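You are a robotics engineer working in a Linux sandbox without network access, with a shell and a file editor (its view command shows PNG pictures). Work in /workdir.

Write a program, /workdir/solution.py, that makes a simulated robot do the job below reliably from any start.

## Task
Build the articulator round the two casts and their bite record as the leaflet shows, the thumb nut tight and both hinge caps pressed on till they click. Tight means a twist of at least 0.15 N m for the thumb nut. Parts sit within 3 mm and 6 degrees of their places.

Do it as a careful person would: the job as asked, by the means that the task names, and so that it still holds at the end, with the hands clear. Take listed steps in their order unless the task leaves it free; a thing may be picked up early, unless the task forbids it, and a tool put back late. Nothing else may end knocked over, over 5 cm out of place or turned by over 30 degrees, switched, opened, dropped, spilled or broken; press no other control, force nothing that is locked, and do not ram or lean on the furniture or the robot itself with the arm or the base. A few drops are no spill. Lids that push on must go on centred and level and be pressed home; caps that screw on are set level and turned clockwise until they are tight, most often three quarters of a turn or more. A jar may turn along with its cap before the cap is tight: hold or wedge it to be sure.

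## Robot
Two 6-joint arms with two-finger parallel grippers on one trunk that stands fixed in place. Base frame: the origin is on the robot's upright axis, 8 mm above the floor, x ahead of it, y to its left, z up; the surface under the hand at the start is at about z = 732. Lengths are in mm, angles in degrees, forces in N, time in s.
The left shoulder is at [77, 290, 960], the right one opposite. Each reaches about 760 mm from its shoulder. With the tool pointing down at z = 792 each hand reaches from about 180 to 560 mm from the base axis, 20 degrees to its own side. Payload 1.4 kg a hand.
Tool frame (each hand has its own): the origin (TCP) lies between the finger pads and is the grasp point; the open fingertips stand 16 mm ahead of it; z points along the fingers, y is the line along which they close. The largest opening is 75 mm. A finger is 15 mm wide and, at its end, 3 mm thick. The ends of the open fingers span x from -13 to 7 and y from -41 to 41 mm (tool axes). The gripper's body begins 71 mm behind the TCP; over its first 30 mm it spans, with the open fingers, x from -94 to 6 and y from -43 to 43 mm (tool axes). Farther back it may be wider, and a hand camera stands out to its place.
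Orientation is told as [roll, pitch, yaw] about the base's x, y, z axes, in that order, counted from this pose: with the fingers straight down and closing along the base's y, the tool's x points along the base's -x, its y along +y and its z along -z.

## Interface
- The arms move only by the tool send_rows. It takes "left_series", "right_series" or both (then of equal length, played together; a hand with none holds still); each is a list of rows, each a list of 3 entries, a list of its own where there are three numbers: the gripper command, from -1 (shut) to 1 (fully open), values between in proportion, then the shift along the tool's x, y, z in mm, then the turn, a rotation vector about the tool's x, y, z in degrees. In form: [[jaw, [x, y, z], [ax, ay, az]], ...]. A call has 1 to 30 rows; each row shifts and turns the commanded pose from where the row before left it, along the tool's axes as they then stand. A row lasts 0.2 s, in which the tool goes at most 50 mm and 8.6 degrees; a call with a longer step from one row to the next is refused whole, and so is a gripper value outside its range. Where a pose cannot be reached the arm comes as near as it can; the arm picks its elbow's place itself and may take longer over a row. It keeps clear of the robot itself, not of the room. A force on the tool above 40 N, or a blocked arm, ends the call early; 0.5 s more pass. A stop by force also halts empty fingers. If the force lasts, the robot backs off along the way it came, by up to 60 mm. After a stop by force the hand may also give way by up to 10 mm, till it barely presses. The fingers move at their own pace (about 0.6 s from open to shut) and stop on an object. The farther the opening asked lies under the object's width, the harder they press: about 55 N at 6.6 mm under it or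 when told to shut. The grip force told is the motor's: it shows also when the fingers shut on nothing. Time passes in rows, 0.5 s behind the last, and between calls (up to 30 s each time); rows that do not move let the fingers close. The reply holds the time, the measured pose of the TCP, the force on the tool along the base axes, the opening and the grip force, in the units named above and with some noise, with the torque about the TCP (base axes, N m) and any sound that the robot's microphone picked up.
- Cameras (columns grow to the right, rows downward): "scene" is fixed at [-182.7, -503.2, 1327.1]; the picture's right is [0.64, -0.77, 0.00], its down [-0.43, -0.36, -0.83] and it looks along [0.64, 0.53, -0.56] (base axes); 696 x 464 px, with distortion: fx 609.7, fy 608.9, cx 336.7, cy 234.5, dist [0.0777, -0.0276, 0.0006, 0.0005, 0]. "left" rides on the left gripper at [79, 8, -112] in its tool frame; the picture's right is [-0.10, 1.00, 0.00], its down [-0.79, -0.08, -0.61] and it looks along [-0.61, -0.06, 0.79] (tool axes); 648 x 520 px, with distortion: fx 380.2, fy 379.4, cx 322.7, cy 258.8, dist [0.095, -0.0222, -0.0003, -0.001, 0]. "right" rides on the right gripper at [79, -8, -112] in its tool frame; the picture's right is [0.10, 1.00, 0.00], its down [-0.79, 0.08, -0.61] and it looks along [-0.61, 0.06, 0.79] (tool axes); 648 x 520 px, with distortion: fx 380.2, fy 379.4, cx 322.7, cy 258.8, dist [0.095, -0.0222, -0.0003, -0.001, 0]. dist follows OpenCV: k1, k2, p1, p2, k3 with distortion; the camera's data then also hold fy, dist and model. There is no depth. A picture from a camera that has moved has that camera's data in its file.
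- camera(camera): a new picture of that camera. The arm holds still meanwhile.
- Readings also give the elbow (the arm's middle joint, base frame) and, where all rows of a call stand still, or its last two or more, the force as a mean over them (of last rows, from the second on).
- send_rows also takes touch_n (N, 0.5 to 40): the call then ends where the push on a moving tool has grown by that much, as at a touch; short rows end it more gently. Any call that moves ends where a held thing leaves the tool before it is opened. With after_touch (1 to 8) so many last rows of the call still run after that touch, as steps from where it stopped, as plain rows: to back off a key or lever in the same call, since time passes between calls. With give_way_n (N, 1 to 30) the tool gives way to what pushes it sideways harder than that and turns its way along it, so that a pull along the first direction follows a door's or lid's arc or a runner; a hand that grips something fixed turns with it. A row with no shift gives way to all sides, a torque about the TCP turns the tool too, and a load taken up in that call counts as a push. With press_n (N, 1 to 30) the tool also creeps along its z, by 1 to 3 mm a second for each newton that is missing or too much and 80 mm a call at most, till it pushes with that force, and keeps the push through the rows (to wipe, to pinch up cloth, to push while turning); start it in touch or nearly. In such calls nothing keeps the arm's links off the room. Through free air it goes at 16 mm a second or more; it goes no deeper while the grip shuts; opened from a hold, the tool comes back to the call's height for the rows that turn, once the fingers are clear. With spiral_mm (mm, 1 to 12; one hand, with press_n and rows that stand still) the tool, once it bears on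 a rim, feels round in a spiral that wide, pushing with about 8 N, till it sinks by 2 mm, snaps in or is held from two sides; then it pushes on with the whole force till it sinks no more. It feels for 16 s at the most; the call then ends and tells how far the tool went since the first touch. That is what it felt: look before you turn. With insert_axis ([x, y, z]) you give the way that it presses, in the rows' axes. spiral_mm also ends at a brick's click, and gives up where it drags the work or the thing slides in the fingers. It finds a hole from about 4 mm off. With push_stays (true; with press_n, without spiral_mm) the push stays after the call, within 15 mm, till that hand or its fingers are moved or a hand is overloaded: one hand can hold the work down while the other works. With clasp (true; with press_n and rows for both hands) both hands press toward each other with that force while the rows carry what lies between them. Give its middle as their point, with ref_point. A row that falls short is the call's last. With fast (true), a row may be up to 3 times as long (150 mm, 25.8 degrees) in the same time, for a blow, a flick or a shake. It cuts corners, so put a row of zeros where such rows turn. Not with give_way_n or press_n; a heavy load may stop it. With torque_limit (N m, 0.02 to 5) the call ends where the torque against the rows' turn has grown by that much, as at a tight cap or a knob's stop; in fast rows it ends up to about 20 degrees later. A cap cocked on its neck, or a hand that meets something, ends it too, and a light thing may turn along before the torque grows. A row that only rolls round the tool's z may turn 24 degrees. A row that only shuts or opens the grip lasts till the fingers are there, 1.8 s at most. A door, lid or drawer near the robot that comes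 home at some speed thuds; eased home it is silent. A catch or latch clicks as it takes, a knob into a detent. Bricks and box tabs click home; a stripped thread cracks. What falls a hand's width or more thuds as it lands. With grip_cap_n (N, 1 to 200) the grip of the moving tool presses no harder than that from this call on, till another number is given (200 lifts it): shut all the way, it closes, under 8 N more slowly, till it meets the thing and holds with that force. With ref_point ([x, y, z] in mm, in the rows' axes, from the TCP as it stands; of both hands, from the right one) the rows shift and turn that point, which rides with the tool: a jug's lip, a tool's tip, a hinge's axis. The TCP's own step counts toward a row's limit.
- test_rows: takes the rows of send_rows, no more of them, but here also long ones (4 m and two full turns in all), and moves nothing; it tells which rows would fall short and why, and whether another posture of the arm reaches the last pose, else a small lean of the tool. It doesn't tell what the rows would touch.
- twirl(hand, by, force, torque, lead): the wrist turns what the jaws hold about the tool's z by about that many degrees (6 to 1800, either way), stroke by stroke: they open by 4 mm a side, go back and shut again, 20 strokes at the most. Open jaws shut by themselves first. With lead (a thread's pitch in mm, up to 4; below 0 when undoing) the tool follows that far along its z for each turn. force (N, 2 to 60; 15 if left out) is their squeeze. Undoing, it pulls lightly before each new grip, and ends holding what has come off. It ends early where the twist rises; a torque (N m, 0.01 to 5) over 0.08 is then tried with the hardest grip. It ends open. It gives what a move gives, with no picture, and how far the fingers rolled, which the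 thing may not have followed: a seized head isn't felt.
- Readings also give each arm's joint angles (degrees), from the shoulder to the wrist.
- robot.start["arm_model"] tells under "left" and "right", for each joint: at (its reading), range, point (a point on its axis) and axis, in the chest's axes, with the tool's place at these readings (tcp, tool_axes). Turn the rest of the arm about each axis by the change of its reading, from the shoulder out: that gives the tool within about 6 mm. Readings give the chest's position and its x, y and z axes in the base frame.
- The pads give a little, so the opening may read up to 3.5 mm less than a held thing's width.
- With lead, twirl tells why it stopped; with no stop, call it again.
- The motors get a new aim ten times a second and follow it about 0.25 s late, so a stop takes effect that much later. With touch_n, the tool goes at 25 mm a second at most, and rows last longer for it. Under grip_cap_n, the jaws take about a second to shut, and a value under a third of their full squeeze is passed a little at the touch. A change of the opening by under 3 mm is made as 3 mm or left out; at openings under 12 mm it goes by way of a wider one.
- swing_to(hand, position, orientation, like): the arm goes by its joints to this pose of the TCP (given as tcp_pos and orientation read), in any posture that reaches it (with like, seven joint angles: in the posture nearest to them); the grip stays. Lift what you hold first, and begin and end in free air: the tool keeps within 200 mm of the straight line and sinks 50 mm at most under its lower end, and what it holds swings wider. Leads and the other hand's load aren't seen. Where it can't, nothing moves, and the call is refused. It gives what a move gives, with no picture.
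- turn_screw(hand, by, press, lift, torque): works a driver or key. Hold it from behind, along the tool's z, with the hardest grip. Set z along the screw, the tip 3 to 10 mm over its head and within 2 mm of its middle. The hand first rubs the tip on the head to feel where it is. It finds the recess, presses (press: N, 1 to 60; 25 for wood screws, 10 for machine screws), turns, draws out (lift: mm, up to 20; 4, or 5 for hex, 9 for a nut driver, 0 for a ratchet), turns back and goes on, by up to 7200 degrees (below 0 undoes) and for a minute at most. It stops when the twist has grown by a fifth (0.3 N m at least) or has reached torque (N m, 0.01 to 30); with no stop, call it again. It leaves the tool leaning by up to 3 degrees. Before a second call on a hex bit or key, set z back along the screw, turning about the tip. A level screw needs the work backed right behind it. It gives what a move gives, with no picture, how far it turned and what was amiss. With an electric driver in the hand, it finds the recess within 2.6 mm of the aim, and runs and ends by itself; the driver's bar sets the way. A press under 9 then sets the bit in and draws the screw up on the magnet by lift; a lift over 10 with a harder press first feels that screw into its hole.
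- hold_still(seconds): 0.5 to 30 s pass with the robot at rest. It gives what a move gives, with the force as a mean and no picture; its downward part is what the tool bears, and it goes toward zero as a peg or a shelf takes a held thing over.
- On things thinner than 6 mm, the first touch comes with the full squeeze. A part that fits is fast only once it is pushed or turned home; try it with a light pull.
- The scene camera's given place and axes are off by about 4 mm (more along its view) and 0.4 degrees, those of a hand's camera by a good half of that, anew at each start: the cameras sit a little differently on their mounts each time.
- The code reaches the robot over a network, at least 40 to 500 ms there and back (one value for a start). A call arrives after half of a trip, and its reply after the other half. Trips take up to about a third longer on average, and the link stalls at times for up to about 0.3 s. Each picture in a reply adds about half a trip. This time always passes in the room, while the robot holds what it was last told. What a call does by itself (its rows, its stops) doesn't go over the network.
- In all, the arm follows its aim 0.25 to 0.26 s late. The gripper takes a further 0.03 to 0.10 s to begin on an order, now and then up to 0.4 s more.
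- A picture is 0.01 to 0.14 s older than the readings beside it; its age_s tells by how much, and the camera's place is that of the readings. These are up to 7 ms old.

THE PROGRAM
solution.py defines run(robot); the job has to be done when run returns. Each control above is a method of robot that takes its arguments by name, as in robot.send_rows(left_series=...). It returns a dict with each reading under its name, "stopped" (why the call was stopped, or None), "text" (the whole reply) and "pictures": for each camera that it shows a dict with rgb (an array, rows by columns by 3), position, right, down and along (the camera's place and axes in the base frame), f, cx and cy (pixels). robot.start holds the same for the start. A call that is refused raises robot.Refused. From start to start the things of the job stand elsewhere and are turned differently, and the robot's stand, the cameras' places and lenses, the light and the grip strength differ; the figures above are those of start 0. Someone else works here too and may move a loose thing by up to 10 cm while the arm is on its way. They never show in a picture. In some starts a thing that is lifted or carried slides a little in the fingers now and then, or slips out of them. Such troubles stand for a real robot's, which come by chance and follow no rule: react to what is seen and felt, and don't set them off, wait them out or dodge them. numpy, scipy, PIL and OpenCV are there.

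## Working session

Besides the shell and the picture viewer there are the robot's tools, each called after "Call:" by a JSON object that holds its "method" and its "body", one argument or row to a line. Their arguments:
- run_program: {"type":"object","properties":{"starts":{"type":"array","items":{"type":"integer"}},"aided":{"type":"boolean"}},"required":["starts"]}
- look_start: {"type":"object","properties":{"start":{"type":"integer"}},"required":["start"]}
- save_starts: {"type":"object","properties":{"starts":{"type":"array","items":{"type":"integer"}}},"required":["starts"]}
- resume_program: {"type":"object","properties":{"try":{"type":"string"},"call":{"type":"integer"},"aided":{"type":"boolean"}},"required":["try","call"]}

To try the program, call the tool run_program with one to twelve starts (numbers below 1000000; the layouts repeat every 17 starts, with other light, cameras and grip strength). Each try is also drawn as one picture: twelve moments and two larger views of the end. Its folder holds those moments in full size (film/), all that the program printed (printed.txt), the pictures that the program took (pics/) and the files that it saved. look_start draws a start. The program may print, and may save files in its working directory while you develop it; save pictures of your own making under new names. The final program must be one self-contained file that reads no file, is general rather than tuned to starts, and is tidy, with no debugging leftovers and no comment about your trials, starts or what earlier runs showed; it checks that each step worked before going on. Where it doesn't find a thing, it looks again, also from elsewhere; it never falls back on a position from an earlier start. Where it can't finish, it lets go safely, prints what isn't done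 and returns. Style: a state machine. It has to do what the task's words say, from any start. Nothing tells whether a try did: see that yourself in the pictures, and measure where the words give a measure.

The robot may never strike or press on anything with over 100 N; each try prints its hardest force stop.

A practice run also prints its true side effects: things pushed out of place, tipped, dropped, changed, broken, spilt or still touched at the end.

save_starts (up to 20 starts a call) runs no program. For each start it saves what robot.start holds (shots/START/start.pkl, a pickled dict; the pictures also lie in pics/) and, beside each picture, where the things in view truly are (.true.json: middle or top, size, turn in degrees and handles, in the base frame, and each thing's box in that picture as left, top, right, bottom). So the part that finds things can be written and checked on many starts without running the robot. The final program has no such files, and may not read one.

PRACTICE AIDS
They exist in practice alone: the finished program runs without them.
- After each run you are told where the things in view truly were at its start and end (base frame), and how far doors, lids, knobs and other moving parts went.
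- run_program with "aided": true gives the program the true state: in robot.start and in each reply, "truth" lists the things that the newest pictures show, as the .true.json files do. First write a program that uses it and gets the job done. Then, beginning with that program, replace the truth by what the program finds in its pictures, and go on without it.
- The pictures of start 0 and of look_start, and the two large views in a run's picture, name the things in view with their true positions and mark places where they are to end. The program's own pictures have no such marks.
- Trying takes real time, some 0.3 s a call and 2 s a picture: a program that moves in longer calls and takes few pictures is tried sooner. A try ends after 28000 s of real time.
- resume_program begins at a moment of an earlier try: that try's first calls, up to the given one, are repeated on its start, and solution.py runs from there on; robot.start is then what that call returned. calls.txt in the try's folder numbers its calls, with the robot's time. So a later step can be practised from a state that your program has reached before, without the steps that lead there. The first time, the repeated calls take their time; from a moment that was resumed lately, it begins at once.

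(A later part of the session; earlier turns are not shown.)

```bash
cd /workdir && cat src/j_job.py
```

```text
# ---------------------------------------------------------------------------
# The job: each state does one thing, checks it, and names the state to follow
# ---------------------------------------------------------------------------

VIEWPOINTS = ((330, 90, 1005, 0, 15), (380, 60, 1010, 0, 28), (290, 80, 990, 0, 0), (290, 300, 990, 0, 0),
              (370, 290, 1030, 0, 27), (400, 370, 1030, 20, 20))
SWINGS = (0, -15, 15, -28)                          # degrees by which the viewpoints are turned, survey by survey
NEAR, FAR = (150, 210), (270, 220, 170)             # mm between the fingers and what the camera looks at
PECKS = ((0, 0), (0, 0), (0.9, 0), (-0.9, 0), (0, 0.9), (0, -0.9), (0, 0), (1.2, 1.2), (-1.2, -1.2), (-1.2, 1.2), (1.2, -1.2))
DIP = np.array([0, 0.45, 0, 0, 0, 0])
WITH_PLAY = (LOWER_CAST, RECORD, UPPER_CAST, ARM, NUT, CAP)
WELL_SEATED, JUST_SEATED = (2.2, 4.0), (3.0, 6.0)   # mm and degrees
MOST_SETBACKS, MOST_VISITS = 10, 60
MOST_TURNS, MOST_RETIGHTENINGS = 10, 3
BEARING_DOWN, DRAWING = 8.0, 4.0                    # N
BINDING, TIGHT = 0.17, 0.42                         # N m as read, of which about 0.1 is the joints' friction


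def viewpoints(side, swing):
    return [pose((x, side * y, z), rot("z", side * (yaw + swing)) @ rot("y", -tilt) @ DOWNWARD) for x, y, z, yaw, tilt in VIEWPOINTS]


class Job:
    def __init__(self, robot):
        self.robot, self.world = robot, World(robot)
        self.hand = self.world.left
        self.part = self.move = self.touch = self.stroke = None
        self.retightenings = 0
        self.visits, self.setbacks, self.silent_presses = (collections.Counter() for _ in range(3))

    def run(self):
        state = self.prepare
        while state:
            self.visits[state.__name__, self.part] += 1
            if self.visits[state.__name__, self.part] > MOST_VISITS:
                state = self.finish
            try:
                self.listen()
                state = state()
            except (Setback, self.robot.Refused) as trouble:
                print(f"{state.__name__}, {self.part.name if self.part else 'bench'}: {trouble}")
                self.setbacks[self.part] += 1
                if state in (self.approach, self.grip, self.insert):
                    self.part.mishaps[self.move.hand, self.move.grip, self.move.tilt] += 1.5
                state = self.recover if self.setbacks[self.part] <= MOST_SETBACKS + 3 else self.finish

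    # What is at hand

    @property
    def due(self):
        return next((part for part in self.world.parts if not part.done), None)

    @property
    def held(self):
        return self.part if self.part and self.part.parent is self.hand.tool else None

    @property
    def emptied(self):
        return self.held and self.hand.gap < self.move.grip.width / 3

    @property
    def target(self):
        if self.move.stopover:
            return self.move.stopover[0].placed @ self.move.stopover[1]
        return self.world.seat_of(self.part)

    @property
    def mouth(self):
        return self.mouth_of(self.move.stopover[0] if self.move.stopover else self.world.frame)

    @property
    def lead(self):
        return apply(self.part.rest, self.part.kind.lead)

    @property
    def lead_in_view(self):
        _, down, along = apply(inverse(self.hand.camera.rest), self.lead)
        return abs(down) < 0.58 * along

    @property
    def height(self):
        return self.height_over(self.target)

    @property
    def skew(self):
        """How far the upper cast is turned against the arm."""
        return wrap(yaw_of(self.world.named["upper cast"].placed) - yaw_of(self.world.named["arm"].placed))

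    @property
    def askew(self):
        return abs(self.skew) > 2.8 and self.retightenings < MOST_RETIGHTENINGS

    def mouth_of(self, holder):
        return {self.world.bench: 0, self.world.stand: 25}.get(holder, self.part.kind.mouth)

    def height_over(self, place):
        return apply(self.part.placed - place, self.part.kind.lead)[2]

    def holding_at(self, height, aside=(0, 0)):
        return shifted(self.target, (*aside, height)) @ inverse(self.part.rest)

    def listen(self):
        """A cap clicks as it goes home, and pops as it comes off."""
        caps = [part for part in self.world.parts if part.kind is CAP]
        while self.hand.sounds:
            clicked = self.hand.sounds.pop(0) != "pop"
            if self.part in caps:
                self.part.fastened = clicked
            elif not clicked:
                for cap in caps:
                    cap.fastened = False

    def accept(self):
        part = self.part
        limits = WELL_SEATED if self.setbacks[part] < 2 else JUST_SEATED
        part.set_on = part.parent is self.world.frame and (part.fastened or part.sits(self.world.seat_of(part), limits))
        return part.set_on

    # Movements

    def travel(self, hand, joints):
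        hand.synchronise()
        if np.abs(joints - hand.joints).max() > 1:
            held = self.held if hand is self.hand else None
            for leg in Room(self.world, hand, [held], other_joints=hand.other.joints).way(joints, held):
                hand.follow(leg)

    def go_to(self, tool):
        self.travel(self.hand, self.hand.joints_for(tool))

    def take_over(self, hand, opening):
        self.travel(hand.other, PARKED)
        self.hand = hand
        if hand.opening != opening:
            hand.set_jaws(opening)

    def rise(self, by):
        self.hand.follow(self.hand.line(self.hand.joints, Room(self.world, self.hand).above(self.hand.tool.placed, by, 0), 6))

    def watch(self, complaint):
        """Complains unless the part shows where it should be, or something stands in front of it."""
        sight = self.world.look(self.hand)
        if self.part not in (*sight.confirmed, *sight.screened) or self.emptied:
            raise Setback(complaint)

    def look_round(self, point, distances=NEAR):
        for hand in (self.hand, self.hand.other):
            for tool in Room(self.world, hand).vantages(point, distances):
                self.take_over(hand, WIDE_OPEN)
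                self.go_to(tool)
                yield self.world.look(hand)

    def look_from_aside(self):
        """Only the free hand's camera shows well how the held part lies along the other camera's line of sight."""
        other, lead = self.hand.other, apply(self.part.placed, self.part.kind.lead)
        self.world.belief.loosen(self.part, self.part.possible(in_fingers(self.part.rest, SLIDING / 50)), 1.0)
        with contextlib.suppress(Setback):
            for tool in Room(self.world, other, other_joints=self.hand.joints).vantages(lead, NEAR):
                self.travel(other, other.joints_for(tool))
                self.world.look(other)
        self.travel(other, PARKED)

    def track_down(self, sights):
        """Where the sights seem to show the part fallen, looks closer; tells whether it is there."""
        world, part = self.world, self.part
        placed = Hunt(world, part, sights).find()
        if placed is not None:
            placed = Hunt(world, part, sights + list(self.look_round(apply(placed, part.shape.middle)))).confirm(placed)
        if placed is not None and not part.found:
            world.settle(part, placed)
        return part.found

    def touch_down(self):
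        """Sets the shut fingers' tips on the part; gives the point of them that bears."""
        def tips(above):
            return touching(touch.attitude, self.part.middle + touch.spot + above * UP)

        touch, hand, tip = self.touch, self.touch.hand, fingertip(self.touch.attitude)
        self.take_over(hand, HALF_OPEN)
        self.go_to(tips(16))
        self.watch("it is not under the fingers")
        hand.set_jaws(0, 30)
        hand.settle(tips(5), tip, slack=1.5)
        for above in (1, -1.5):
            hand.creep(tips(above), tip, free=False)
        return tip

    def lift_off(self):
        self.hand.relax()
        self.rise(20)
        self.hand.set_jaws(HALF_OPEN)

    def take_hold(self):
        """From now on the part rides with the tool; the fingers have squared and centred it."""
        part, move, tool = self.part, self.move, self.hand.tool
        missed = to_twist(inverse(tool.placed @ pose(PAD)) @ part.placed @ move.pick @ pose(PAD))
        rest = pose(PAD) @ from_twist(missed * [1, 0, 1, 0, 1, 0]) @ pose(-PAD) @ inverse(move.place)
        move.origin = part.parent, part.rest @ move.pick @ inverse(move.place)
        part.attach(tool, rest, in_fingers(rest, spread([0.6, 0.4, 0.5], [0.7, 1.5, 0.8])))

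    def give_up_hold(self):
        parent = self.move.stopover[0] if self.move.stopover else self.world.frame
        self.part.attach(parent, inverse(parent.placed) @ self.part.placed, spread([0.6, 0.6, 1.0], 1.2))

    def set_down(self):
        """Lowers the held part onto whatever lies under it."""
        room, skin = Room(self.world, self.hand, [self.part]), apply(self.part.placed, self.part.shape.skin)
        drop = next((drop for drop in range(0, 400, 2) if room.distances(skin - drop * UP).min() < 1), 0)
        self.hand.synchronise()
        self.hand.glide(shifted(self.hand.tool.placed, -drop * UP), free=False)

    def align(self, gate, aside):
        """Poises the part so that a dip of the shoulder alone takes it through the height gate."""
        def poised():
            return hand.tool_at(hand.joints_for(self.holding_at(gate, aside)) - DIP)

        hand = self.hand
        for _ in range(3):
            off = hand.missing(poised(), self.lead)
            hand.settle(poised(), self.lead, 1 if norm(off[:3]) < 6 else 3)
            if norm(off[:3]) < 6 and norm(off[3:]) < np.radians(2):
                return
            self.watch("it is not seen in the fingers")

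    def lower(self, gate, aside):
        """Goes down in steps, the smallest where the part may meet something, and pushes only where it stops."""
        push, goal, lowest = 0.0, gate - 1, self.height
        while push < 6 and self.height > -4 and not self.part.fastened:
            self.hand.creep(self.holding_at(goal, aside), self.lead, -push * UP, free=False)
            self.listen()
            push, lowest = push + 2.5 if lowest - self.height < 1 else 0, min(lowest, self.height)
            goal = self.height - (5 if self.part.kind.proud + 2 < self.height < self.mouth - 4 else 2.5)
        self.hand.relax()
        self.world.jostle()

    def centre(self, watched, offset=np.eye(4)):
        """Eases what the fingers hold, with more force where it sticks, till the watched parts lie about their places."""
        hand, force = self.hand, NO_FORCE
        for clear in (1, 1.2, 2, 2.5, 3, 3):
            shifts, turns, _ = zip(*(part.misfit(self.world.frame.placed @ offset @ part.seat) for part in watched))
            shift, middle = np.mean(shifts, 0), np.mean([part.middle for part in watched], 0)
            if norm(shift[:2]) < 1 and abs(turns[0]) < min(2, 100 / watched[0].shape.radius):
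                break
            lift = np.clip(clear - shift[2], 0, 2)
            goal = pose(middle - shift * [1, 1, 0] + lift * UP, rot("z", -turns[0])) @ pose(-middle) @ hand.tool.placed
            hand.creep(goal, PAD, force, free=False)
            if not self.held:
                force = np.clip(force + hand.missing(goal, PAD)[:3] * [0.7, 0.7, 0], -5, 5)
                hand.relax()
            self.world.jostle(0.3)
            self.world.look(hand)

    # States: finding and fetching

    def prepare(self):
        for hand in self.world.hands:
            self.travel(hand, PARKED)
            for opening in (WIDE_OPEN / 2, WIDE_OPEN):
                hand.set_jaws(opening)
                self.world.study_fingers(hand)
        return self.survey

    def survey(self):
        """Both hands look over the bench; only a good fit of the frame shows that a hand's errors have been learnt."""
        def look_from(hand, tools):
            for tool in tools:
                self.take_over(hand, WIDE_OPEN)
                self.go_to(tool)
                best[hand] = max(best[hand], world.look(hand).confirmed.get(world.frame, 0))

        world, tried, best = self.world, self.visits["survey", None], collections.Counter()
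        for hand in world.hands:
            look_from(hand, viewpoints(SIDE[hand.name], SWINGS[(tried - 1) % len(SWINGS)]))
        if world.site is None:
            print("the frame is nowhere to be seen")
            return self.start_afresh if tried < 2 * len(SWINGS) else self.finish
        for hand in world.hands:
            if best[hand] < SURE_FIT:
                look_from(hand, Room(world, hand).vantages(world.frame.middle, FAR))
        world.site = world.frame.placed
        return self.start_afresh if min(best.values()) < SURE_FIT and tried < 3 else self.choose

    def start_afresh(self):
        self.world = World(self.robot)
        self.hand, reply = self.world.left, self.robot.hold_still(seconds=0.5)
        for hand in self.world.hands:
            hand.take(reply)
        return self.prepare

    def choose(self):
        """A part that is missing is sought at once, and again when its turn has come."""
        world = self.world
        missing = (thing for thing in (world.frame, *world.parts) if not thing.found)
        self.part = next((thing for thing in missing if thing is world.frame or not self.visits["search", thing]), self.due)
        if self.part is None:
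            return self.inspect
        if not self.part.found:
            return self.search
        if not self.part.set_on:
            return self.look_ahead
        return self.reach_nut if self.part.kind is NUT else self.press

    def look_ahead(self):
        """A loose part that the growing articulator would wall in is put aside beforehand."""
        world = self.world
        for i, part in enumerate(world.parts):
            if part.found and part.parent is world.bench and part is not self.part:
                later = Planner(world, part, to_come=world.parts[:i])
                if cheapest(later.picks) > 12:
                    picks = Planner(world, part).picks
                    self.move = cheapest(picks) < cheapest(later.picks) - 6 and later.next_move(picks)
                    if self.move:
                        self.part = part
                        return self.approach
        return self.plan

    def plan(self):
        self.move = Planner(self.world, self.part).next_move()
        return self.approach if self.move else self.make_room

    def make_room(self):
        """No grasp serves: the part is drawn to where one does, or else a part that is in the way is put aside."""
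        world, part = self.world, self.part
        self.touch = Planner(world, part).drag()
        if self.touch:
            return self.draw
        loose = [other for other in world.parts if other.found and not other.set_on and other is not part]
        nearest = sorted(loose, key=lambda other: norm(other.middle - part.middle))[:3]
        for others in (others for count in (1, 2, 3) for others in itertools.combinations(nearest, count)):
            without = Planner(world, part, others)
            if without.picks or without.drag():
                planner = Planner(world, others[0])
                self.move = planner.picks and planner.next_move(planner.picks)
                if self.move:
                    self.part = others[0]
                    return self.approach
        raise Setback("no grasp takes it to its seat")

    def draw(self):
        part, tip = self.part, self.touch_down()
        hand, start = self.hand, self.hand.tool.placed
        hand.lean([hand.joints], DRAWING, tip)
        hand.follow(hand.line(hand.joints, hand.joints_for(shifted(hand.tool.placed, self.touch.shift)), 4), -DRAWING * UP, tip, False)
        drawn = shifted(part.placed, apply(hand.tool.placed - start, tip) * [1, 1, 0])
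        part.rest = inverse(part.parent.placed) @ drawn
        part.unsettle()
        self.lift_off()
        self.watch("it did not follow the fingers")
        return self.choose

    def approach(self):
        part, move = self.part, self.move
        self.take_over(move.hand, move.grip.opening)
        planned = part.placed
        self.go_to(shifted(planned @ move.pick, hover(part.shape, planned, planned @ move.pick) * UP))
        self.watch("it is no longer there")
        change = to_twist(inverse(planned @ move.pick) @ part.placed @ move.pick)
        return self.choose if norm(change[:3]) > 6 or norm(change[3:]) > np.radians(8) else self.grip

    def grip(self):
        part, move, hand = self.part, self.move, self.hand
        clear = hover(part.shape, part.placed, part.placed @ move.pick)
        hand.settle(shifted(part.placed @ move.pick, (clear - 2) * UP), slack=4)
        hand.glide(shifted(part.placed @ move.pick, 5 * UP), 6)
        self.watch("it is not between the fingers")
        if norm(hand.missing(part.placed @ move.pick, PAD)[[0, 1, 5]] * [1, 1, 30]) > 12:
            raise Setback("it has moved")
        hand.settle(part.placed @ move.pick, slack=1.2)
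        if norm(hand.missing(part.placed @ move.pick, PAD)[:3]) > 4:
            raise Setback("the fingers do not get round it")
        hand.set_jaws(0, part.kind.squeeze)
        if not -5 < hand.gap - move.grip.width < 4:
            raise Setback(f"the fingers closed to {hand.gap} mm")
        self.take_hold()
        return self.lift

    def lift(self):
        holder, rest = self.move.origin
        self.rise(np.clip(self.mouth_of(holder) + 25 - self.height_over(holder.placed @ rest), 10, 120))
        self.watch("it did not come up with the fingers")
        return self.carry if self.height_over(holder.placed @ rest) > self.mouth_of(holder) + 12 else self.lift

    def carry(self):
        part, move = self.part, self.move
        slide = to_twist(pose(-PAD) @ part.rest @ move.place @ pose(PAD))
        if norm(slide * [1, 1, 1, 40, 40, 40]) > 5:
            if Room(self.world, self.hand, [part]).cost(self.holding_at(0), self.mouth + 15, move.grip.opening) > 14:
                return self.turn_back
        return self.bring

    def turn_back(self):
        """The part is put down to be gripped anew."""
        self.move.stopover = Planner(self.world, self.part).resting_place(self.move)
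        return self.bring

    def bring(self):
        self.go_to(self.holding_at(self.mouth + 15))
        self.watch("it is not seen in the fingers")
        if not (self.world.frame.found or self.move.stopover):
            raise Setback("the frame is not where it was")
        off = self.hand.missing(self.holding_at(self.mouth + 15), self.lead)
        return self.insert if norm(off * [1, 1, 1, 80, 80, 80]) < 12 else self.carry

    # States: fitting

    def insert(self):
        gate = self.mouth
        for tried, aside in enumerate(PECKS):
            if (tried or not self.lead_in_view) and not any(aside):
                self.look_from_aside()
            self.align(gate, aside)
            self.lower(gate, aside)
            self.watch("it is not seen in the fingers")
            if self.height < self.part.kind.proud:
                return self.release if self.move.stopover or self.part.fastened else self.true_up
            gate = min(self.height, self.mouth)
        raise Setback("it does not go in")

    def true_up(self):
        if self.part.kind in WITH_PLAY:
            self.centre([self.part])
        return self.release

    def release(self):
        self.give_up_hold()
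        self.hand.set_jaws(self.move.grip.opening)
        self.rise(hover(self.part.shape, self.part.placed, self.hand.tool.placed))
        return self.verify

    def verify(self):
        part = self.part
        self.world.jostle(0.5)
        if part in self.world.look(self.hand).confirmed and (self.move.stopover or self.accept()):
            return self.choose
        self.world.belief.loosen(part, part.possible(PLAY), 1.0)
        if not sum(part in sight.confirmed for sight in itertools.islice(self.look_round(part.middle), 2)):
            raise Setback("it is not where it was put")
        if not (self.move.stopover or self.accept()):
            raise Setback("it does not sit right")
        return self.choose

    # States: fastening

    def reach_nut(self):
        self.stroke = stroke = Planner(self.world, self.part).stroke()
        self.take_over(stroke.hand, stroke.opening)
        self.go_to(stroke.tool(self.part.middle + 24 * UP, stroke.halfway))
        self.watch("it is not on the stud")
        self.hand.glide(stroke.tool(self.part.middle + 4 * UP, stroke.halfway))
        return self.grip_nut

    def grip_nut(self):
        nut, hand, stroke = self.part, self.hand, self.stroke
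        yaw = stroke.halfway if nut.fastened else stroke.first - 2 * STROKE_STEP
        hand.follow(stroke.arc(nut.middle + 2 * UP, yaw))
        self.world.jostle()
        self.world.belief.loosen(nut, spread([0, 0, 0.6], 0), 1.0)
        self.watch("it is not on the stud")
        hand.settle(stroke.tool(nut.middle + 1.0 * UP, yaw), slack=2)
        hand.set_jaws(0, nut.kind.squeeze / (2 if nut.fastened else 1))
        if not -4 < hand.gap - nut.kind.grips[0].width < 4:
            raise Setback(f"the fingers closed to {hand.gap} mm")
        if not nut.fastened:
            return self.straighten_cast
        return self.slacken if self.askew else self.centre_arm

    def straighten_cast(self):
        """As long as nothing bears down on it, the upper cast turns along with the nut."""
        stroke = self.stroke
        middle = stroke.middle
        for lift in (1, 2, 3):
            self.world.jostle(0.5)
            self.world.look(self.hand)
            if -0.5 < self.skew < 3:
                break
            self.hand.follow(stroke.arc(middle + lift * UP, stroke.yaw + 1.3 * (1.5 - self.skew)), free=False)
        return self.tighten

    def tighten(self):
        """Turns on step by step, reading the twist, till the stroke ends or the nut stands against the full twist."""
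        nut, hand, stroke = self.part, self.hand, self.stroke
        path = np.array([hand.joints] + stroke.drawn_arc(self.world.place_of(nut)))
        ways = np.tanh((path[np.minimum(np.arange(len(path)) + 8, len(path) - 1)] - np.roll(path, 1, 0)) / 0.02)
        at, twist, wary, firm = 0, 0.0, 0, 0
        hand.lean([hand.joints], BEARING_DOWN)
        while at < len(path) - 1 and not nut.fastened:
            steps = (8, 16, 24) if not wary else (4,) if twist < TIGHT else (1,)
            stops = np.unique(np.minimum(at + np.array(steps), len(path) - 1))
            hand.squeeze = 60 if wary else nut.kind.squeeze
            hand.lean(path[stops] + hand.friction_at(path[at]) * ways[stops], BEARING_DOWN, twist=max(twist - 0.1, 0))
            at, twist = stops[-1], hand.reading("torque")[2]
            wary = 4 if twist > BINDING else max(wary - 1, 0)
            firm = firm + (3 if twist > TIGHT else 1) if twist > TIGHT - 0.07 else 0
            nut.fastened = firm >= 6
        hand.relax()
        return self.centre_arm if nut.fastened else self.open_nut

    def open_nut(self):
        self.hand.set_jaws(self.stroke.opening)
        self.stroke.turned += max(self.stroke.first - self.stroke.yaw, 90)
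        if self.stroke.turned > MOST_TURNS * 360 and not self.part.fastened:
            self.part.set_on = False
            raise Setback("it does not get tight")
        return self.grip_nut

    def slacken(self):
        """Undoes the nut just enough for the upper cast to come free of the arm."""
        stroke = self.stroke
        self.part.fastened = False
        self.retightenings += 1
        self.hand.squeeze = 60
        self.hand.follow(stroke.arc(stroke.middle + 0.5 * UP, stroke.yaw + 36), free=False)
        self.world.jostle()
        return self.straighten_cast

    def centre_arm(self):
        """The tight nut is a handle for the arm and the upper cast, whose teeth can also push the bite record back."""
        record, *top = (self.world.named[name] for name in ("bite record", "arm", "upper cast"))
        self.world.jostle(0.5)
        self.world.look(self.hand)
        if self.askew:
            return self.open_nut
        for overshoot in (1.5, 2.3, 3.1):
            stray = max(apply(record.rest - record.seat, [(0, 0, 0), (-22, 0, 0)])[:, :2], key=norm)
            if norm(stray) > 1.6:
                x, y = -overshoot * unit(stray)
                self.centre(top, upright(x, 1.15 * y, 0, -y))
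        self.centre(top, upright(0, 0, 0, -self.skew / 6))
        self.hand.set_jaws(self.stroke.opening)
        self.rise(24)
        self.world.jostle()
        self.watch("it is not on the stud")
        return self.choose

    def press(self):
        """Presses the cap with the shut fingers' tips, harder and harder till it clicks."""
        self.touch = min(Planner(self.world, self.part).touches(np.zeros(3)), key=lambda touch: touch.cost, default=None)
        if not self.touch:
            raise Setback("neither hand gets at it")
        tip = self.touch_down()
        for force in range(6, 36, 4):
            self.hand.lean([self.hand.joints], force, tip)
            self.listen()
            if self.part.fastened:
                break
        self.lift_off()
        return self.check_cap

    def check_cap(self):
        """A cap that gives no click when pressed again, but stands no higher than its seat, has clicked unheard."""
        cap = self.part
        self.world.jostle(0.5)
        self.world.belief.loosen(cap, spread([0, 0, 1.5], 0), 1.0)
        self.watch("it is not on its post")
        self.silent_presses[cap] += not cap.fastened
        if not cap.fastened and self.silent_presses[cap] % 2 == 0:
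            cap.fastened = cap.set_on = cap.misfit(self.world.seat_of(cap))[0][2] < 1.3
        if not cap.fastened:
            raise Setback("it did not click")
        return self.choose

    def inspect(self):
        world = self.world
        world.jostle()
        for _ in self.look_round(apply(world.frame.placed, (9, 0, 70))):
            pass
        movable = [part for part in world.parts if part.kind in (RECORD, UPPER_CAST, ARM, NUT, CAP, PIN)]
        if self.visits["inspect", None] > 3 or all(part.sits(world.place_of(part), WELL_SEATED) for part in movable):
            return self.finish
        self.part = world.named["thumb nut"]
        return self.reach_nut

    # States: setbacks and the end

    def recover(self):
        part, hand, world = self.part, self.hand, self.world
        hand.synchronise()
        if self.held and not self.emptied:
            self.rise(np.clip(self.mouth + 15 - self.height, 10, 100))
            world.belief.loosen(part, part.possible(SLID), 1.0)
            world.look(hand)
            return self.carry if self.setbacks[part] % 2 and world.frame.found else self.turn_back
        if self.held:
            part.attach(world.bench, inverse(world.bench.placed) @ part.placed, ANYWHERE)
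            part.found, part.fallen = False, True
        if hand.opening == 0:
            hand.set_jaws(hand.gap + SPARE_OPENING)
        self.rise(30)
        return self.look_again if self.setbacks[part] <= MOST_SETBACKS else self.finish

    def look_again(self):
        sought = self.part
        if sought and sought.found:
            sought.unsettle()
            if not any(sought in sight.confirmed for sight in self.look_round(sought.middle)):
                sought.found = sought.set_on = sought.fastened = False
        return self.choose

    def search(self):
        """Looks round where the thing last was, and from there on all over the bench."""
        world, sought = self.world, self.part
        last = np.r_[(sought if sought.parent else world.frame).middle[:2], world.bench.placed[2, 3]]
        spots = apply(world.site, list(itertools.product((-110, 60, 230), range(-420, 421, 168), [0])))
        for spot in (last, *spots[np.argsort(norm(spots - last))]):
            sights = list(itertools.takewhile(lambda _: not sought.found, self.look_round(spot, FAR)))
            if sought.found or (sought.parent and sought is not world.frame and self.track_down(sights)):
                return self.choose
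        print(f"the {sought.name} is nowhere to be seen")
        return self.choose if self.visits["search", sought] < 3 else self.finish

    def finish(self):
        with contextlib.suppress(Setback, self.robot.Refused):
            if self.held:
                self.set_down()
        for hand in (self.hand, self.hand.other):
            try:
                if hand.opening == 0:
                    hand.set_jaws(hand.gap + SPARE_OPENING)
                self.travel(hand, PARKED)
            except (Setback, self.robot.Refused) as trouble:
                print(f"the {hand.name} hand is not clear: {trouble}")
        for part in self.world.parts:
            if not part.set_on:
                print(f"not done: the {part.name} is not fitted")
            elif not part.done:
                print(f"not done: the {part.name} is not fastened")
            elif not part.sits(self.world.place_of(part), JUST_SEATED):
                print(f"not done: the {part.name} sits off its place")


def run(robot):
    Job(robot).run()
```

```bash
cd /workdir && cat src/i_planner.py
```

```text
# ---------------------------------------------------------------------------
# Choosing grasps and ways that are within reach and clear of everything
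# ---------------------------------------------------------------------------

TILTS = [quarter + tilt for quarter in (-180, -90, 0, 90) for tilt in (0, 12, 24, 36, 44, 49, 54, 66, 78)]
CARRY_HEIGHT = 75.0
STOPOVER_COST = 4.0
STROKE_STEP = 8.0
PARKED = np.array([-20.0, -13.0, 108.0, 60.0, 90.0, 0.0])


def block(*spans):
    return halfspaces(list(itertools.product(*spans)))


TRUNK = [block((-200, 168), (-470, 470), (820, 905)), block((-200, 50), (-50, 50), (0, 1800))]
BENCH = block((-200, 1500), (-1500, 1500), (-100, 0))
SURROUNDINGS = [block((-400, 500), (-1200, -495), (-100, 185)), block((50, 500), (-1200, -570), (0, 420)),
                block((345, 600), (-1200, 1200), (0, 1200)), block((-200, 500), (462, 1200), (0, 70))]
WRIST_BALLS = np.array([(x, y, -88, 20) for x in (-78, -55, -32, -10) for y in (-34, -11, 11, 34)]
                       + [(-44, 0, z, 38) for z in (-120, -145, -170)]
                       + [(x, 0, -132 + 0.2 * x, 12) for x in (5, 25, 45, 62)] + [(84, 0, -119, 23)], float)


@functools.lru_cache(maxsize=None)
def gripper_balls(gap):
    """Rows of centre and radius that fill the fingers, the wrist and the camera."""
    balls, sections = [], np.array(FINGER_SECTIONS[::-1], float)
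    for z in (14, 9, 3, -4, -12, -21, -32, -45, -60):
        back, inner, outer = (np.interp(z, sections[:, 0], column) for column in sections.T[1:])
        radius = (outer - inner) / 2
        for x in np.linspace(back + radius, 6.2 - radius, int((6.2 - back) / (5 + radius)) + 2):
            balls += [(x, side * (gap / 2 + inner + radius), z, radius) for side in (1, -1)]
    return np.vstack([balls, WRIST_BALLS])


def arm_balls(hand, joints, tool_balls):
    points = chain(hand.name, joints)[0]
    links = np.vstack([np.linspace(points[2], points[3], 7), points[3:5].mean(0)])
    return (np.vstack([apply(hand.tool_at(joints), tool_balls[:, :3]), links]),
            np.r_[tool_balls[:, 3], np.full(len(links), 45.0)])


class Room:
    """All that one arm has to keep clear of: the things but for those left out, and the parts to come at their places."""

    def __init__(self, world, hand, left_out=(), to_come=(), other_joints=PARKED):
        self.hand, self.bench = hand, world.bench.placed[2, 3]
        self.things = [planes for part in to_come for planes in screens_of(part.shape, world.place_of(part))]
        for thing in world.things:
            if thing.found and thing not in left_out:
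                margin = [0, 0, 0, 8 * (thing is world.leaflet)]
                self.things += [planes - margin for planes in screens_of(thing.shape, thing.placed)]
        solids = self.things + TRUNK + [BENCH @ inverse(world.bench.placed)]
        if world.site is not None:
            solids += [planes @ inverse(world.site) for planes in SURROUNDINGS]
        self.planes, self.firsts = np.vstack(solids), np.cumsum([0] + [len(planes) for planes in solids[:-1]])
        self.other = arm_balls(hand.other, other_joints, WRIST_BALLS)

    def distances(self, points):
        return np.maximum.reduceat(self.planes[:, :3] @ points.T + self.planes[:, 3:], self.firsts).min(0)

    def clearance(self, joints, tool_balls):
        centres, radii = arm_balls(self.hand, joints, tool_balls)
        between = (cdist(centres, self.other[0]) - self.other[1]).min(1) - 20
        return (np.minimum(self.distances(centres), between) - radii).min()

    def way(self, goal, held=None):
        """Legs of joint angles from here to the goal: up, across and down."""
        hand, balls = self.hand, gripper_balls(round(self.hand.gap))
        if held:
            balls = np.vstack([balls, np.c_[apply(held.rest, held.shape.skin), np.full(len(held.shape.skin), 2.0)]])
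        ends = [hand.tool_at(joints) for joints in (hand.joints, goal)]
        heights = [(apply(end, balls[:, :3])[:, 2] - balls[:, 3]).min() - self.bench for end in ends]
        wanted = [min(self.clearance(hand.joints, balls) - 2, 8), 18, min(self.clearance(goal, balls) - 2, 8)]
        direct = hand.line(hand.joints, goal, 15)
        if len(direct) < 6 and min(self.clearance(joints, balls) for joints in direct) > min(wanted):
            return [direct]
        best = -np.inf, None
        for level, pull in itertools.product(CARRY_HEIGHT + np.arange(0, 160, 25), (0, 60, 130)):
            stops = [hand.joints, *(self.above(end, level - height, pull) for end, height in zip(ends, heights)), goal]
            legs = [hand.line(a, b, pace) for a, b, pace in zip(stops, stops[1:], (15, 22, 15))]
            short = min(min(self.clearance(joints, balls) for joints in leg) - need for leg, need in zip(legs, wanted))
            if short > best[0]:
                best = short, [leg for leg, start in zip(legs, stops) if np.abs(leg[-1] - start).max() > 0.5]
            if short > 0:
                break
        if best[0] < -8:
            raise Setback("there is no clear way")
        return best[1]

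    def above(self, tool, rise, pull):
        joints = self.hand.joints_for(shifted(tool, rot("z", self.bearing(tool[:3, 3])) @ [-pull, 0, max(rise, 0)]))
        return np.clip(joints, JOINT_LOW + 1, JOINT_HIGH - 1)

    def bearing(self, point):
        x, y, _ = point - SHOULDER * [1, SIDE[self.hand.name], 1]
        return np.degrees(np.arctan2(y, x))

    def vantages(self, point, distances):
        """Poses of the tool from which its camera has a good view of the point."""
        for side in (-1, 1):
            for swing, tilt, away in itertools.product((25, 55, 70), (32, 20, 5, -10, 42), distances):
                attitude = rot("z", self.bearing(point) + side * swing) @ rot("y", -tilt) @ DOWNWARD
                tool = pose(point, attitude) @ pose((0.35 * away - 36, 0, -away))
                if self.strain(tool, 0) < 3 and self.clearance(self.hand.joints_for(tool), gripper_balls(WIDE_OPEN)) > 20:
                    yield tool
                    break

    def strain(self, tool, rise):
        """How awkward it is for the arm to go straight up and down between the tool's pose and the rise above it."""
        cost = 0.0
        for lift in (0, rise):
            joints = self.hand.joints_for(shifted(tool, lift * UP))
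            if leeway(joints) < 2:
                return np.inf
            cost += (max(0, 10 - leeway(joints)) / 8) ** 2 + (max(0, 60 - joints[2]) / 18) ** 2
            cost += (joints[5] / 130) ** 2 + ((joints[4] - 90) / 50) ** 2
        return cost

    def crowding(self, tool, rise, opening, watched):
        """How near the arm comes to other things there, and whether they hide the watched point."""
        balls = gripper_balls(opening).copy()
        balls[:, 3] += np.clip(0.12 * (9 - balls[:, 2]), 0, 5)
        clear = min(self.clearance(self.hand.joints_for(shifted(tool, lift * UP)), balls) for lift in (4, rise / 2, rise))
        eye = apply(tool, self.hand.camera.rest[:3, 3]) + rise / 2 * UP
        if clear < 0.5:
            return np.inf
        return (max(0, 6 - clear) / 2) ** 2 + 0.7 * hidden(self.things, eye, watched[None])[0]

    def cost(self, tool, rise, opening):
        strain = self.strain(tool, rise)
        return strain if strain == np.inf else strain + self.crowding(tool, rise, opening, apply(tool, PAD))


@dataclass
class Move:
    """One carry of a part; pick and place are the tool's poses in the part's axes."""
    cost: float
    hand: Hand
    grip: Grip
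    tilt: float
    pick: np.ndarray
    place: np.ndarray
    stopover: tuple = None      # what it is put on and where, if that is not yet its seat
    origin: tuple = None        # what it was taken from, and where


@dataclass
class Touch:
    """The shut fingers' tips bear on a spot of the part, counted from its middle, and may draw it along by a shift."""
    cost: float
    hand: Hand
    attitude: np.ndarray
    spot: np.ndarray
    shift: np.ndarray


@dataclass
class Stroke:
    """A grasp of the nut, counted from its middle, that the hand can turn from the yaw first down to the yaw last."""
    hand: Hand
    grasp: np.ndarray
    opening: float
    first: float
    last: float
    turned: float = 0.0

    @property
    def halfway(self):
        return (self.first + self.last) / 2

    @property
    def yaw(self):
        return self.halfway + wrap(yaw_of(self.hand.tool.placed @ inverse(self.grasp)) - self.halfway)

    @property
    def middle(self):
        return (self.hand.tool.placed @ inverse(self.grasp))[:3, 3]

    def tool(self, middle, yaw):
        return pose(middle, rot("z", yaw)) @ self.grasp

    def arc(self, middle, yaw, pace=STROKE_STEP):
        """Joint angles that turn the hand to a yaw, while it soon gets to the given middle."""
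        yaw = min(yaw, self.first + 2)
        shares = np.linspace(0, 1, max(int(abs(yaw - self.yaw) / pace) + 2, 4))[1:]
        soon = np.minimum(shares * max(abs(yaw - self.yaw) / 60, 1), 1)
        return [self.hand.joints_for(self.tool(self.middle + near * (middle - self.middle), self.yaw + share * (yaw - self.yaw)))
                for share, near in zip(shares, soon)]

    def drawn_arc(self, place):
        """The rest of the stroke, degree by degree, drawing the nut toward its place."""
        draw = np.clip(2 * (place[:3, 3] - self.middle), -3, 3) * [1, 1, 0]
        return self.arc(self.middle + draw - 0.5 * UP, self.last, 1.0)


def top_of(shape, at):
    return apply(at, np.vstack(shape.corners))[:, 2].max()


def hover(shape, at, tool):
    """How far above a grasp the tool is clear of the shape."""
    return max(top_of(shape, at) - apply(tool, PAD)[2] + 20, 30)


@functools.lru_cache(maxsize=None)
def grasp_of(grip, tilt):
    """The tool's pose in the part's axes, with the fingers leaning away from the camera by the tilt."""
    cosine, sine = np.cos(np.radians(tilt)), np.sin(np.radians(tilt))
    above_level = grip.low + 5.5 * abs(cosine) + 6 * abs(sine) - grip.level
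    pad = upright(grip.x, 0, grip.level + np.clip(2 * cosine, -1, 1) * above_level, grip.yaw)
    return pad @ pose(rotation=rot("y", -tilt) @ DOWNWARD) @ pose(-PAD)


def slant(tool):
    """The cost of a grasp that is not straight from above, with the fingers side by side."""
    lean, heel = 180 - tilt_of(tool), np.degrees(np.arcsin(min(abs(tool[2, 1]), 1)))
    return (lean / 50) ** 2 + (heel / 15) ** 2 if lean < 60 and heel < 30 else np.inf


def fingertip(attitude):
    """The lowest point of the shut fingers, in the tool's axes."""
    return np.r_[np.tanh(-8 * attitude[2, :2]) * [5.5, 2.8], 15.5]


def touching(attitude, point):
    return pose(point, attitude) @ pose(-fingertip(attitude))


def cheapest(holds):
    return min((cost for cost, _ in holds.values()), default=np.inf)


class Planner:
    def __init__(self, world, part, left_out=(), to_come=()):
        self.world, self.part = world, part
        self.rooms = [Room(world, hand, [part, *left_out], to_come) for hand in world.hands]

    def holds(self, at, mouth=0.0):
        """For each hand, grip and tilt that will do for the part at that pose: the cost and the grasp."""
        part, table, watched = self.part, {}, apply(at, self.part.shape.middle)
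        turns = part.turns(np.degrees(np.arctan2(at[2, 1], at[2, 0])) if part.kind.period == ROUND else 0)
        for grip, tilt in itertools.product(part.kind.grips, TILTS):
            tools = [tool for tool in at @ turns @ grasp_of(grip, tilt) if tool[2, 2] < 0 and slant(tool) < np.inf]
            for room in self.rooms if tools else ():
                rise, key, best = max(hover(part.shape, at, tools[0]), mouth + 15), (room.hand, grip, tilt), np.inf
                strains = [room.strain(tool, rise) + slant(tool) + grip.cost / 2 + part.mishaps[key] for tool in tools]
                for i in np.argsort(strains):
                    if strains[i] >= best:
                        break
                    cost = strains[i] + room.crowding(tools[i], rise, grip.opening, watched)
                    if cost < best:
                        best, table[key] = cost, (cost, inverse(at) @ tools[i])
        return table

    def picks(self):
        return self.holds(self.part.placed)

    def next_move(self, picks=None):
        """The first move of the cheapest way to the seat. Given picks of its own, the part only goes aside."""
        def best_move(holds, onward):
            moves = [Move(cost + onward[key][0], *key, grasp, *onward[key][1:])
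                     for key, (cost, grasp) in holds.items() if key in onward]
            return min(moves, key=lambda move: move.cost, default=None)

        def cheaper(*moves):
            return min(filter(None, moves), key=lambda move: move.cost, default=None)

        to_seat, to_stopover, stops = self.holds(self.world.seat_of(self.part), self.part.kind.mouth), {}, []
        move = None if picks else best_move(self.picks, to_seat)
        picks = picks or self.picks
        for tried, stopovers in enumerate(self.stopovers(self.stances) if picks else ()):
            if move and move.cost < STOPOVER_COST + 2 + 5 * tried:
                break
            stops += [(stop, self.holds(stop[0].placed @ stop[1], 20)) for stop in stopovers]
            for stop, holds in stops * 4:
                wobble = (apply(stop[1], self.part.shape.middle)[2] / 25) ** 2 * (stop[0] is self.world.bench)
                then = cheaper(best_move(holds, to_seat), best_move(holds, to_stopover))
                for key, (cost, grasp) in holds.items() if then else ():
                    cost += STOPOVER_COST + wobble + then.cost
                    if cost < to_stopover.get(key, [np.inf])[0]:
                        to_stopover[key] = cost, grasp, stop
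            move = cheaper(move, best_move(picks, to_stopover))
        return move

    def resting_place(self, move):
        """Where the held part can be put down as it now lies in the fingers: best where it came from."""
        part, room = self.part, self.rooms[self.world.hands.index(move.hand)]
        as_held = [part.shape.lying(part.placed[:3, :3])]
        for parent, rest in itertools.chain([move.origin], *self.stopovers(self.stances), *self.stopovers(as_held)):
            if room.cost(parent.placed @ rest @ inverse(part.rest), 20, move.grip.opening) < 12:
                return parent, rest
        return move.origin

    @property
    def stances(self):
        """A part is put down no farther from upright than it lies; only the pin, which would not stand, is laid down."""
        low, high = (45, 135) if self.part.kind is PIN else (0, tilt_of(self.part.placed) + 45)
        return [stance for stance in self.part.kind.stances if low <= tilt_of(stance) < high]

    def stopovers(self, stances):
        """For one free spot after the other, the ways in which the part can be put down there."""
        world, part = self.world, self.part
        for other in world.parts:
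            if other.kind is part.kind is POST and other is not part and other.parent is not world.frame:
                yield [(world.frame, other.seat)]
        reach = max(norm(apply(stance, part.shape.skin)[:, :2]).max() for stance in stances)
        grid = np.array(list(itertools.product(np.arange(-170 + reach, 150, 20), np.arange(-420, 421, 20), [8])))
        spots = apply(world.site, grid)
        free = outside(self.rooms[0].things, spots) - reach
        far = norm(spots[:, :2] - [400, 0]) + 0.6 * norm(spots - part.middle) - 3 * np.minimum(free, 25 + 50 * (len(stances) > 1))
        far[free < 12] = np.inf
        for _ in range(5):
            if far.min() < np.inf:
                spot = spots[np.argmin(far)]
                far[norm(spots - spot) < 80] = np.inf
                yield [(world.bench, upright(*apply(inverse(world.bench.placed), spot)[:2], 0, yaw) @ stance)
                       for stance in stances for yaw in part.kind.yaws(stance, 30)]

    def drag(self):
        """The easiest way to draw the part to where it can be gripped, once it has slid off what it leans on."""
        part, lying, drags = self.part, self.world.laid_down(self.part), []
        skin, lengths = apply(lying, part.shape.skin), np.arange(0, 121, 10)
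        for heading in range(0, 360, 20):
            way = rot("z", heading)[:, 0]
            overlaps = [(outside(self.rooms[0].things, skin + length * way) < 1).sum() for length in lengths]
            for length, overlap in zip(lengths[1:], overlaps[1:]):
                if overlap > 1.3 * overlaps[0] or not self.world.on_bench(part.middle + 2 * length * way):
                    break
                if length % 40 == 0 and not overlap and cheapest(self.holds(shifted(lying, (length - 10) * way))) < 12:
                    drags += self.touches(length * way)
                    break
        return min(drags, key=lambda drag: drag.cost, default=None)

    def touches(self, shift):
        part = self.part
        column = np.arange(0, 60, 0.25)[:, None] * UP - 3 * unit(shift)
        spot = column[np.flatnonzero(outside(screens_of(part.shape, part.placed), part.middle + column) < 0.1).max(initial=0)]
        for room, swing, lean, roll in itertools.product(self.rooms, range(-50, 51, 25), (10, 22, 32, 40, 48, 55), range(-90, 91, 30)):
            attitude = rot("z", room.bearing(part.middle) + swing) @ rot("y", -lean) @ rot("z", roll) @ DOWNWARD
            cost = norm(shift) / 20 + (lean / 50) ** 2 + abs(attitude[2, 1])
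            for share in (0, 1, 0.5):
                if cost < np.inf:
                    cost += room.cost(touching(attitude, part.middle + spot + share * shift), 16, 0) / 2
            if cost < np.inf:
                yield Touch(cost, room.hand, attitude, spot, shift)

    def stroke(self):
        """The longest clockwise turn that a hand can give the part where it is."""
        part, best = self.part, (1.0, None)
        grip = part.kind.grips[0]
        for room, tilt in itertools.product(self.rooms, (15, 8, 24, 36)):
            stroke = None
            for yaw in np.arange(176, -180, -STROKE_STEP):
                if stroke is None:
                    grasp, worth = pose(-part.shape.middle) @ grasp_of(grip, tilt), -abs(tilt - 15) / 5
                    stroke = Stroke(room.hand, grasp, grip.opening, yaw, yaw)
                tool = stroke.tool(part.middle, yaw)
                cost = room.strain(tool, 3)
                if cost > 5 or room.crowding(tool, 10, stroke.opening, part.middle) > 6:
                    stroke = None
                    continue
                worth += 1 - cost / 8
                if worth > best[0]:
                    best = worth, replace(stroke, last=yaw)
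        if best[1] is None:
            raise Setback("neither hand can turn it")
        return best[1]
```

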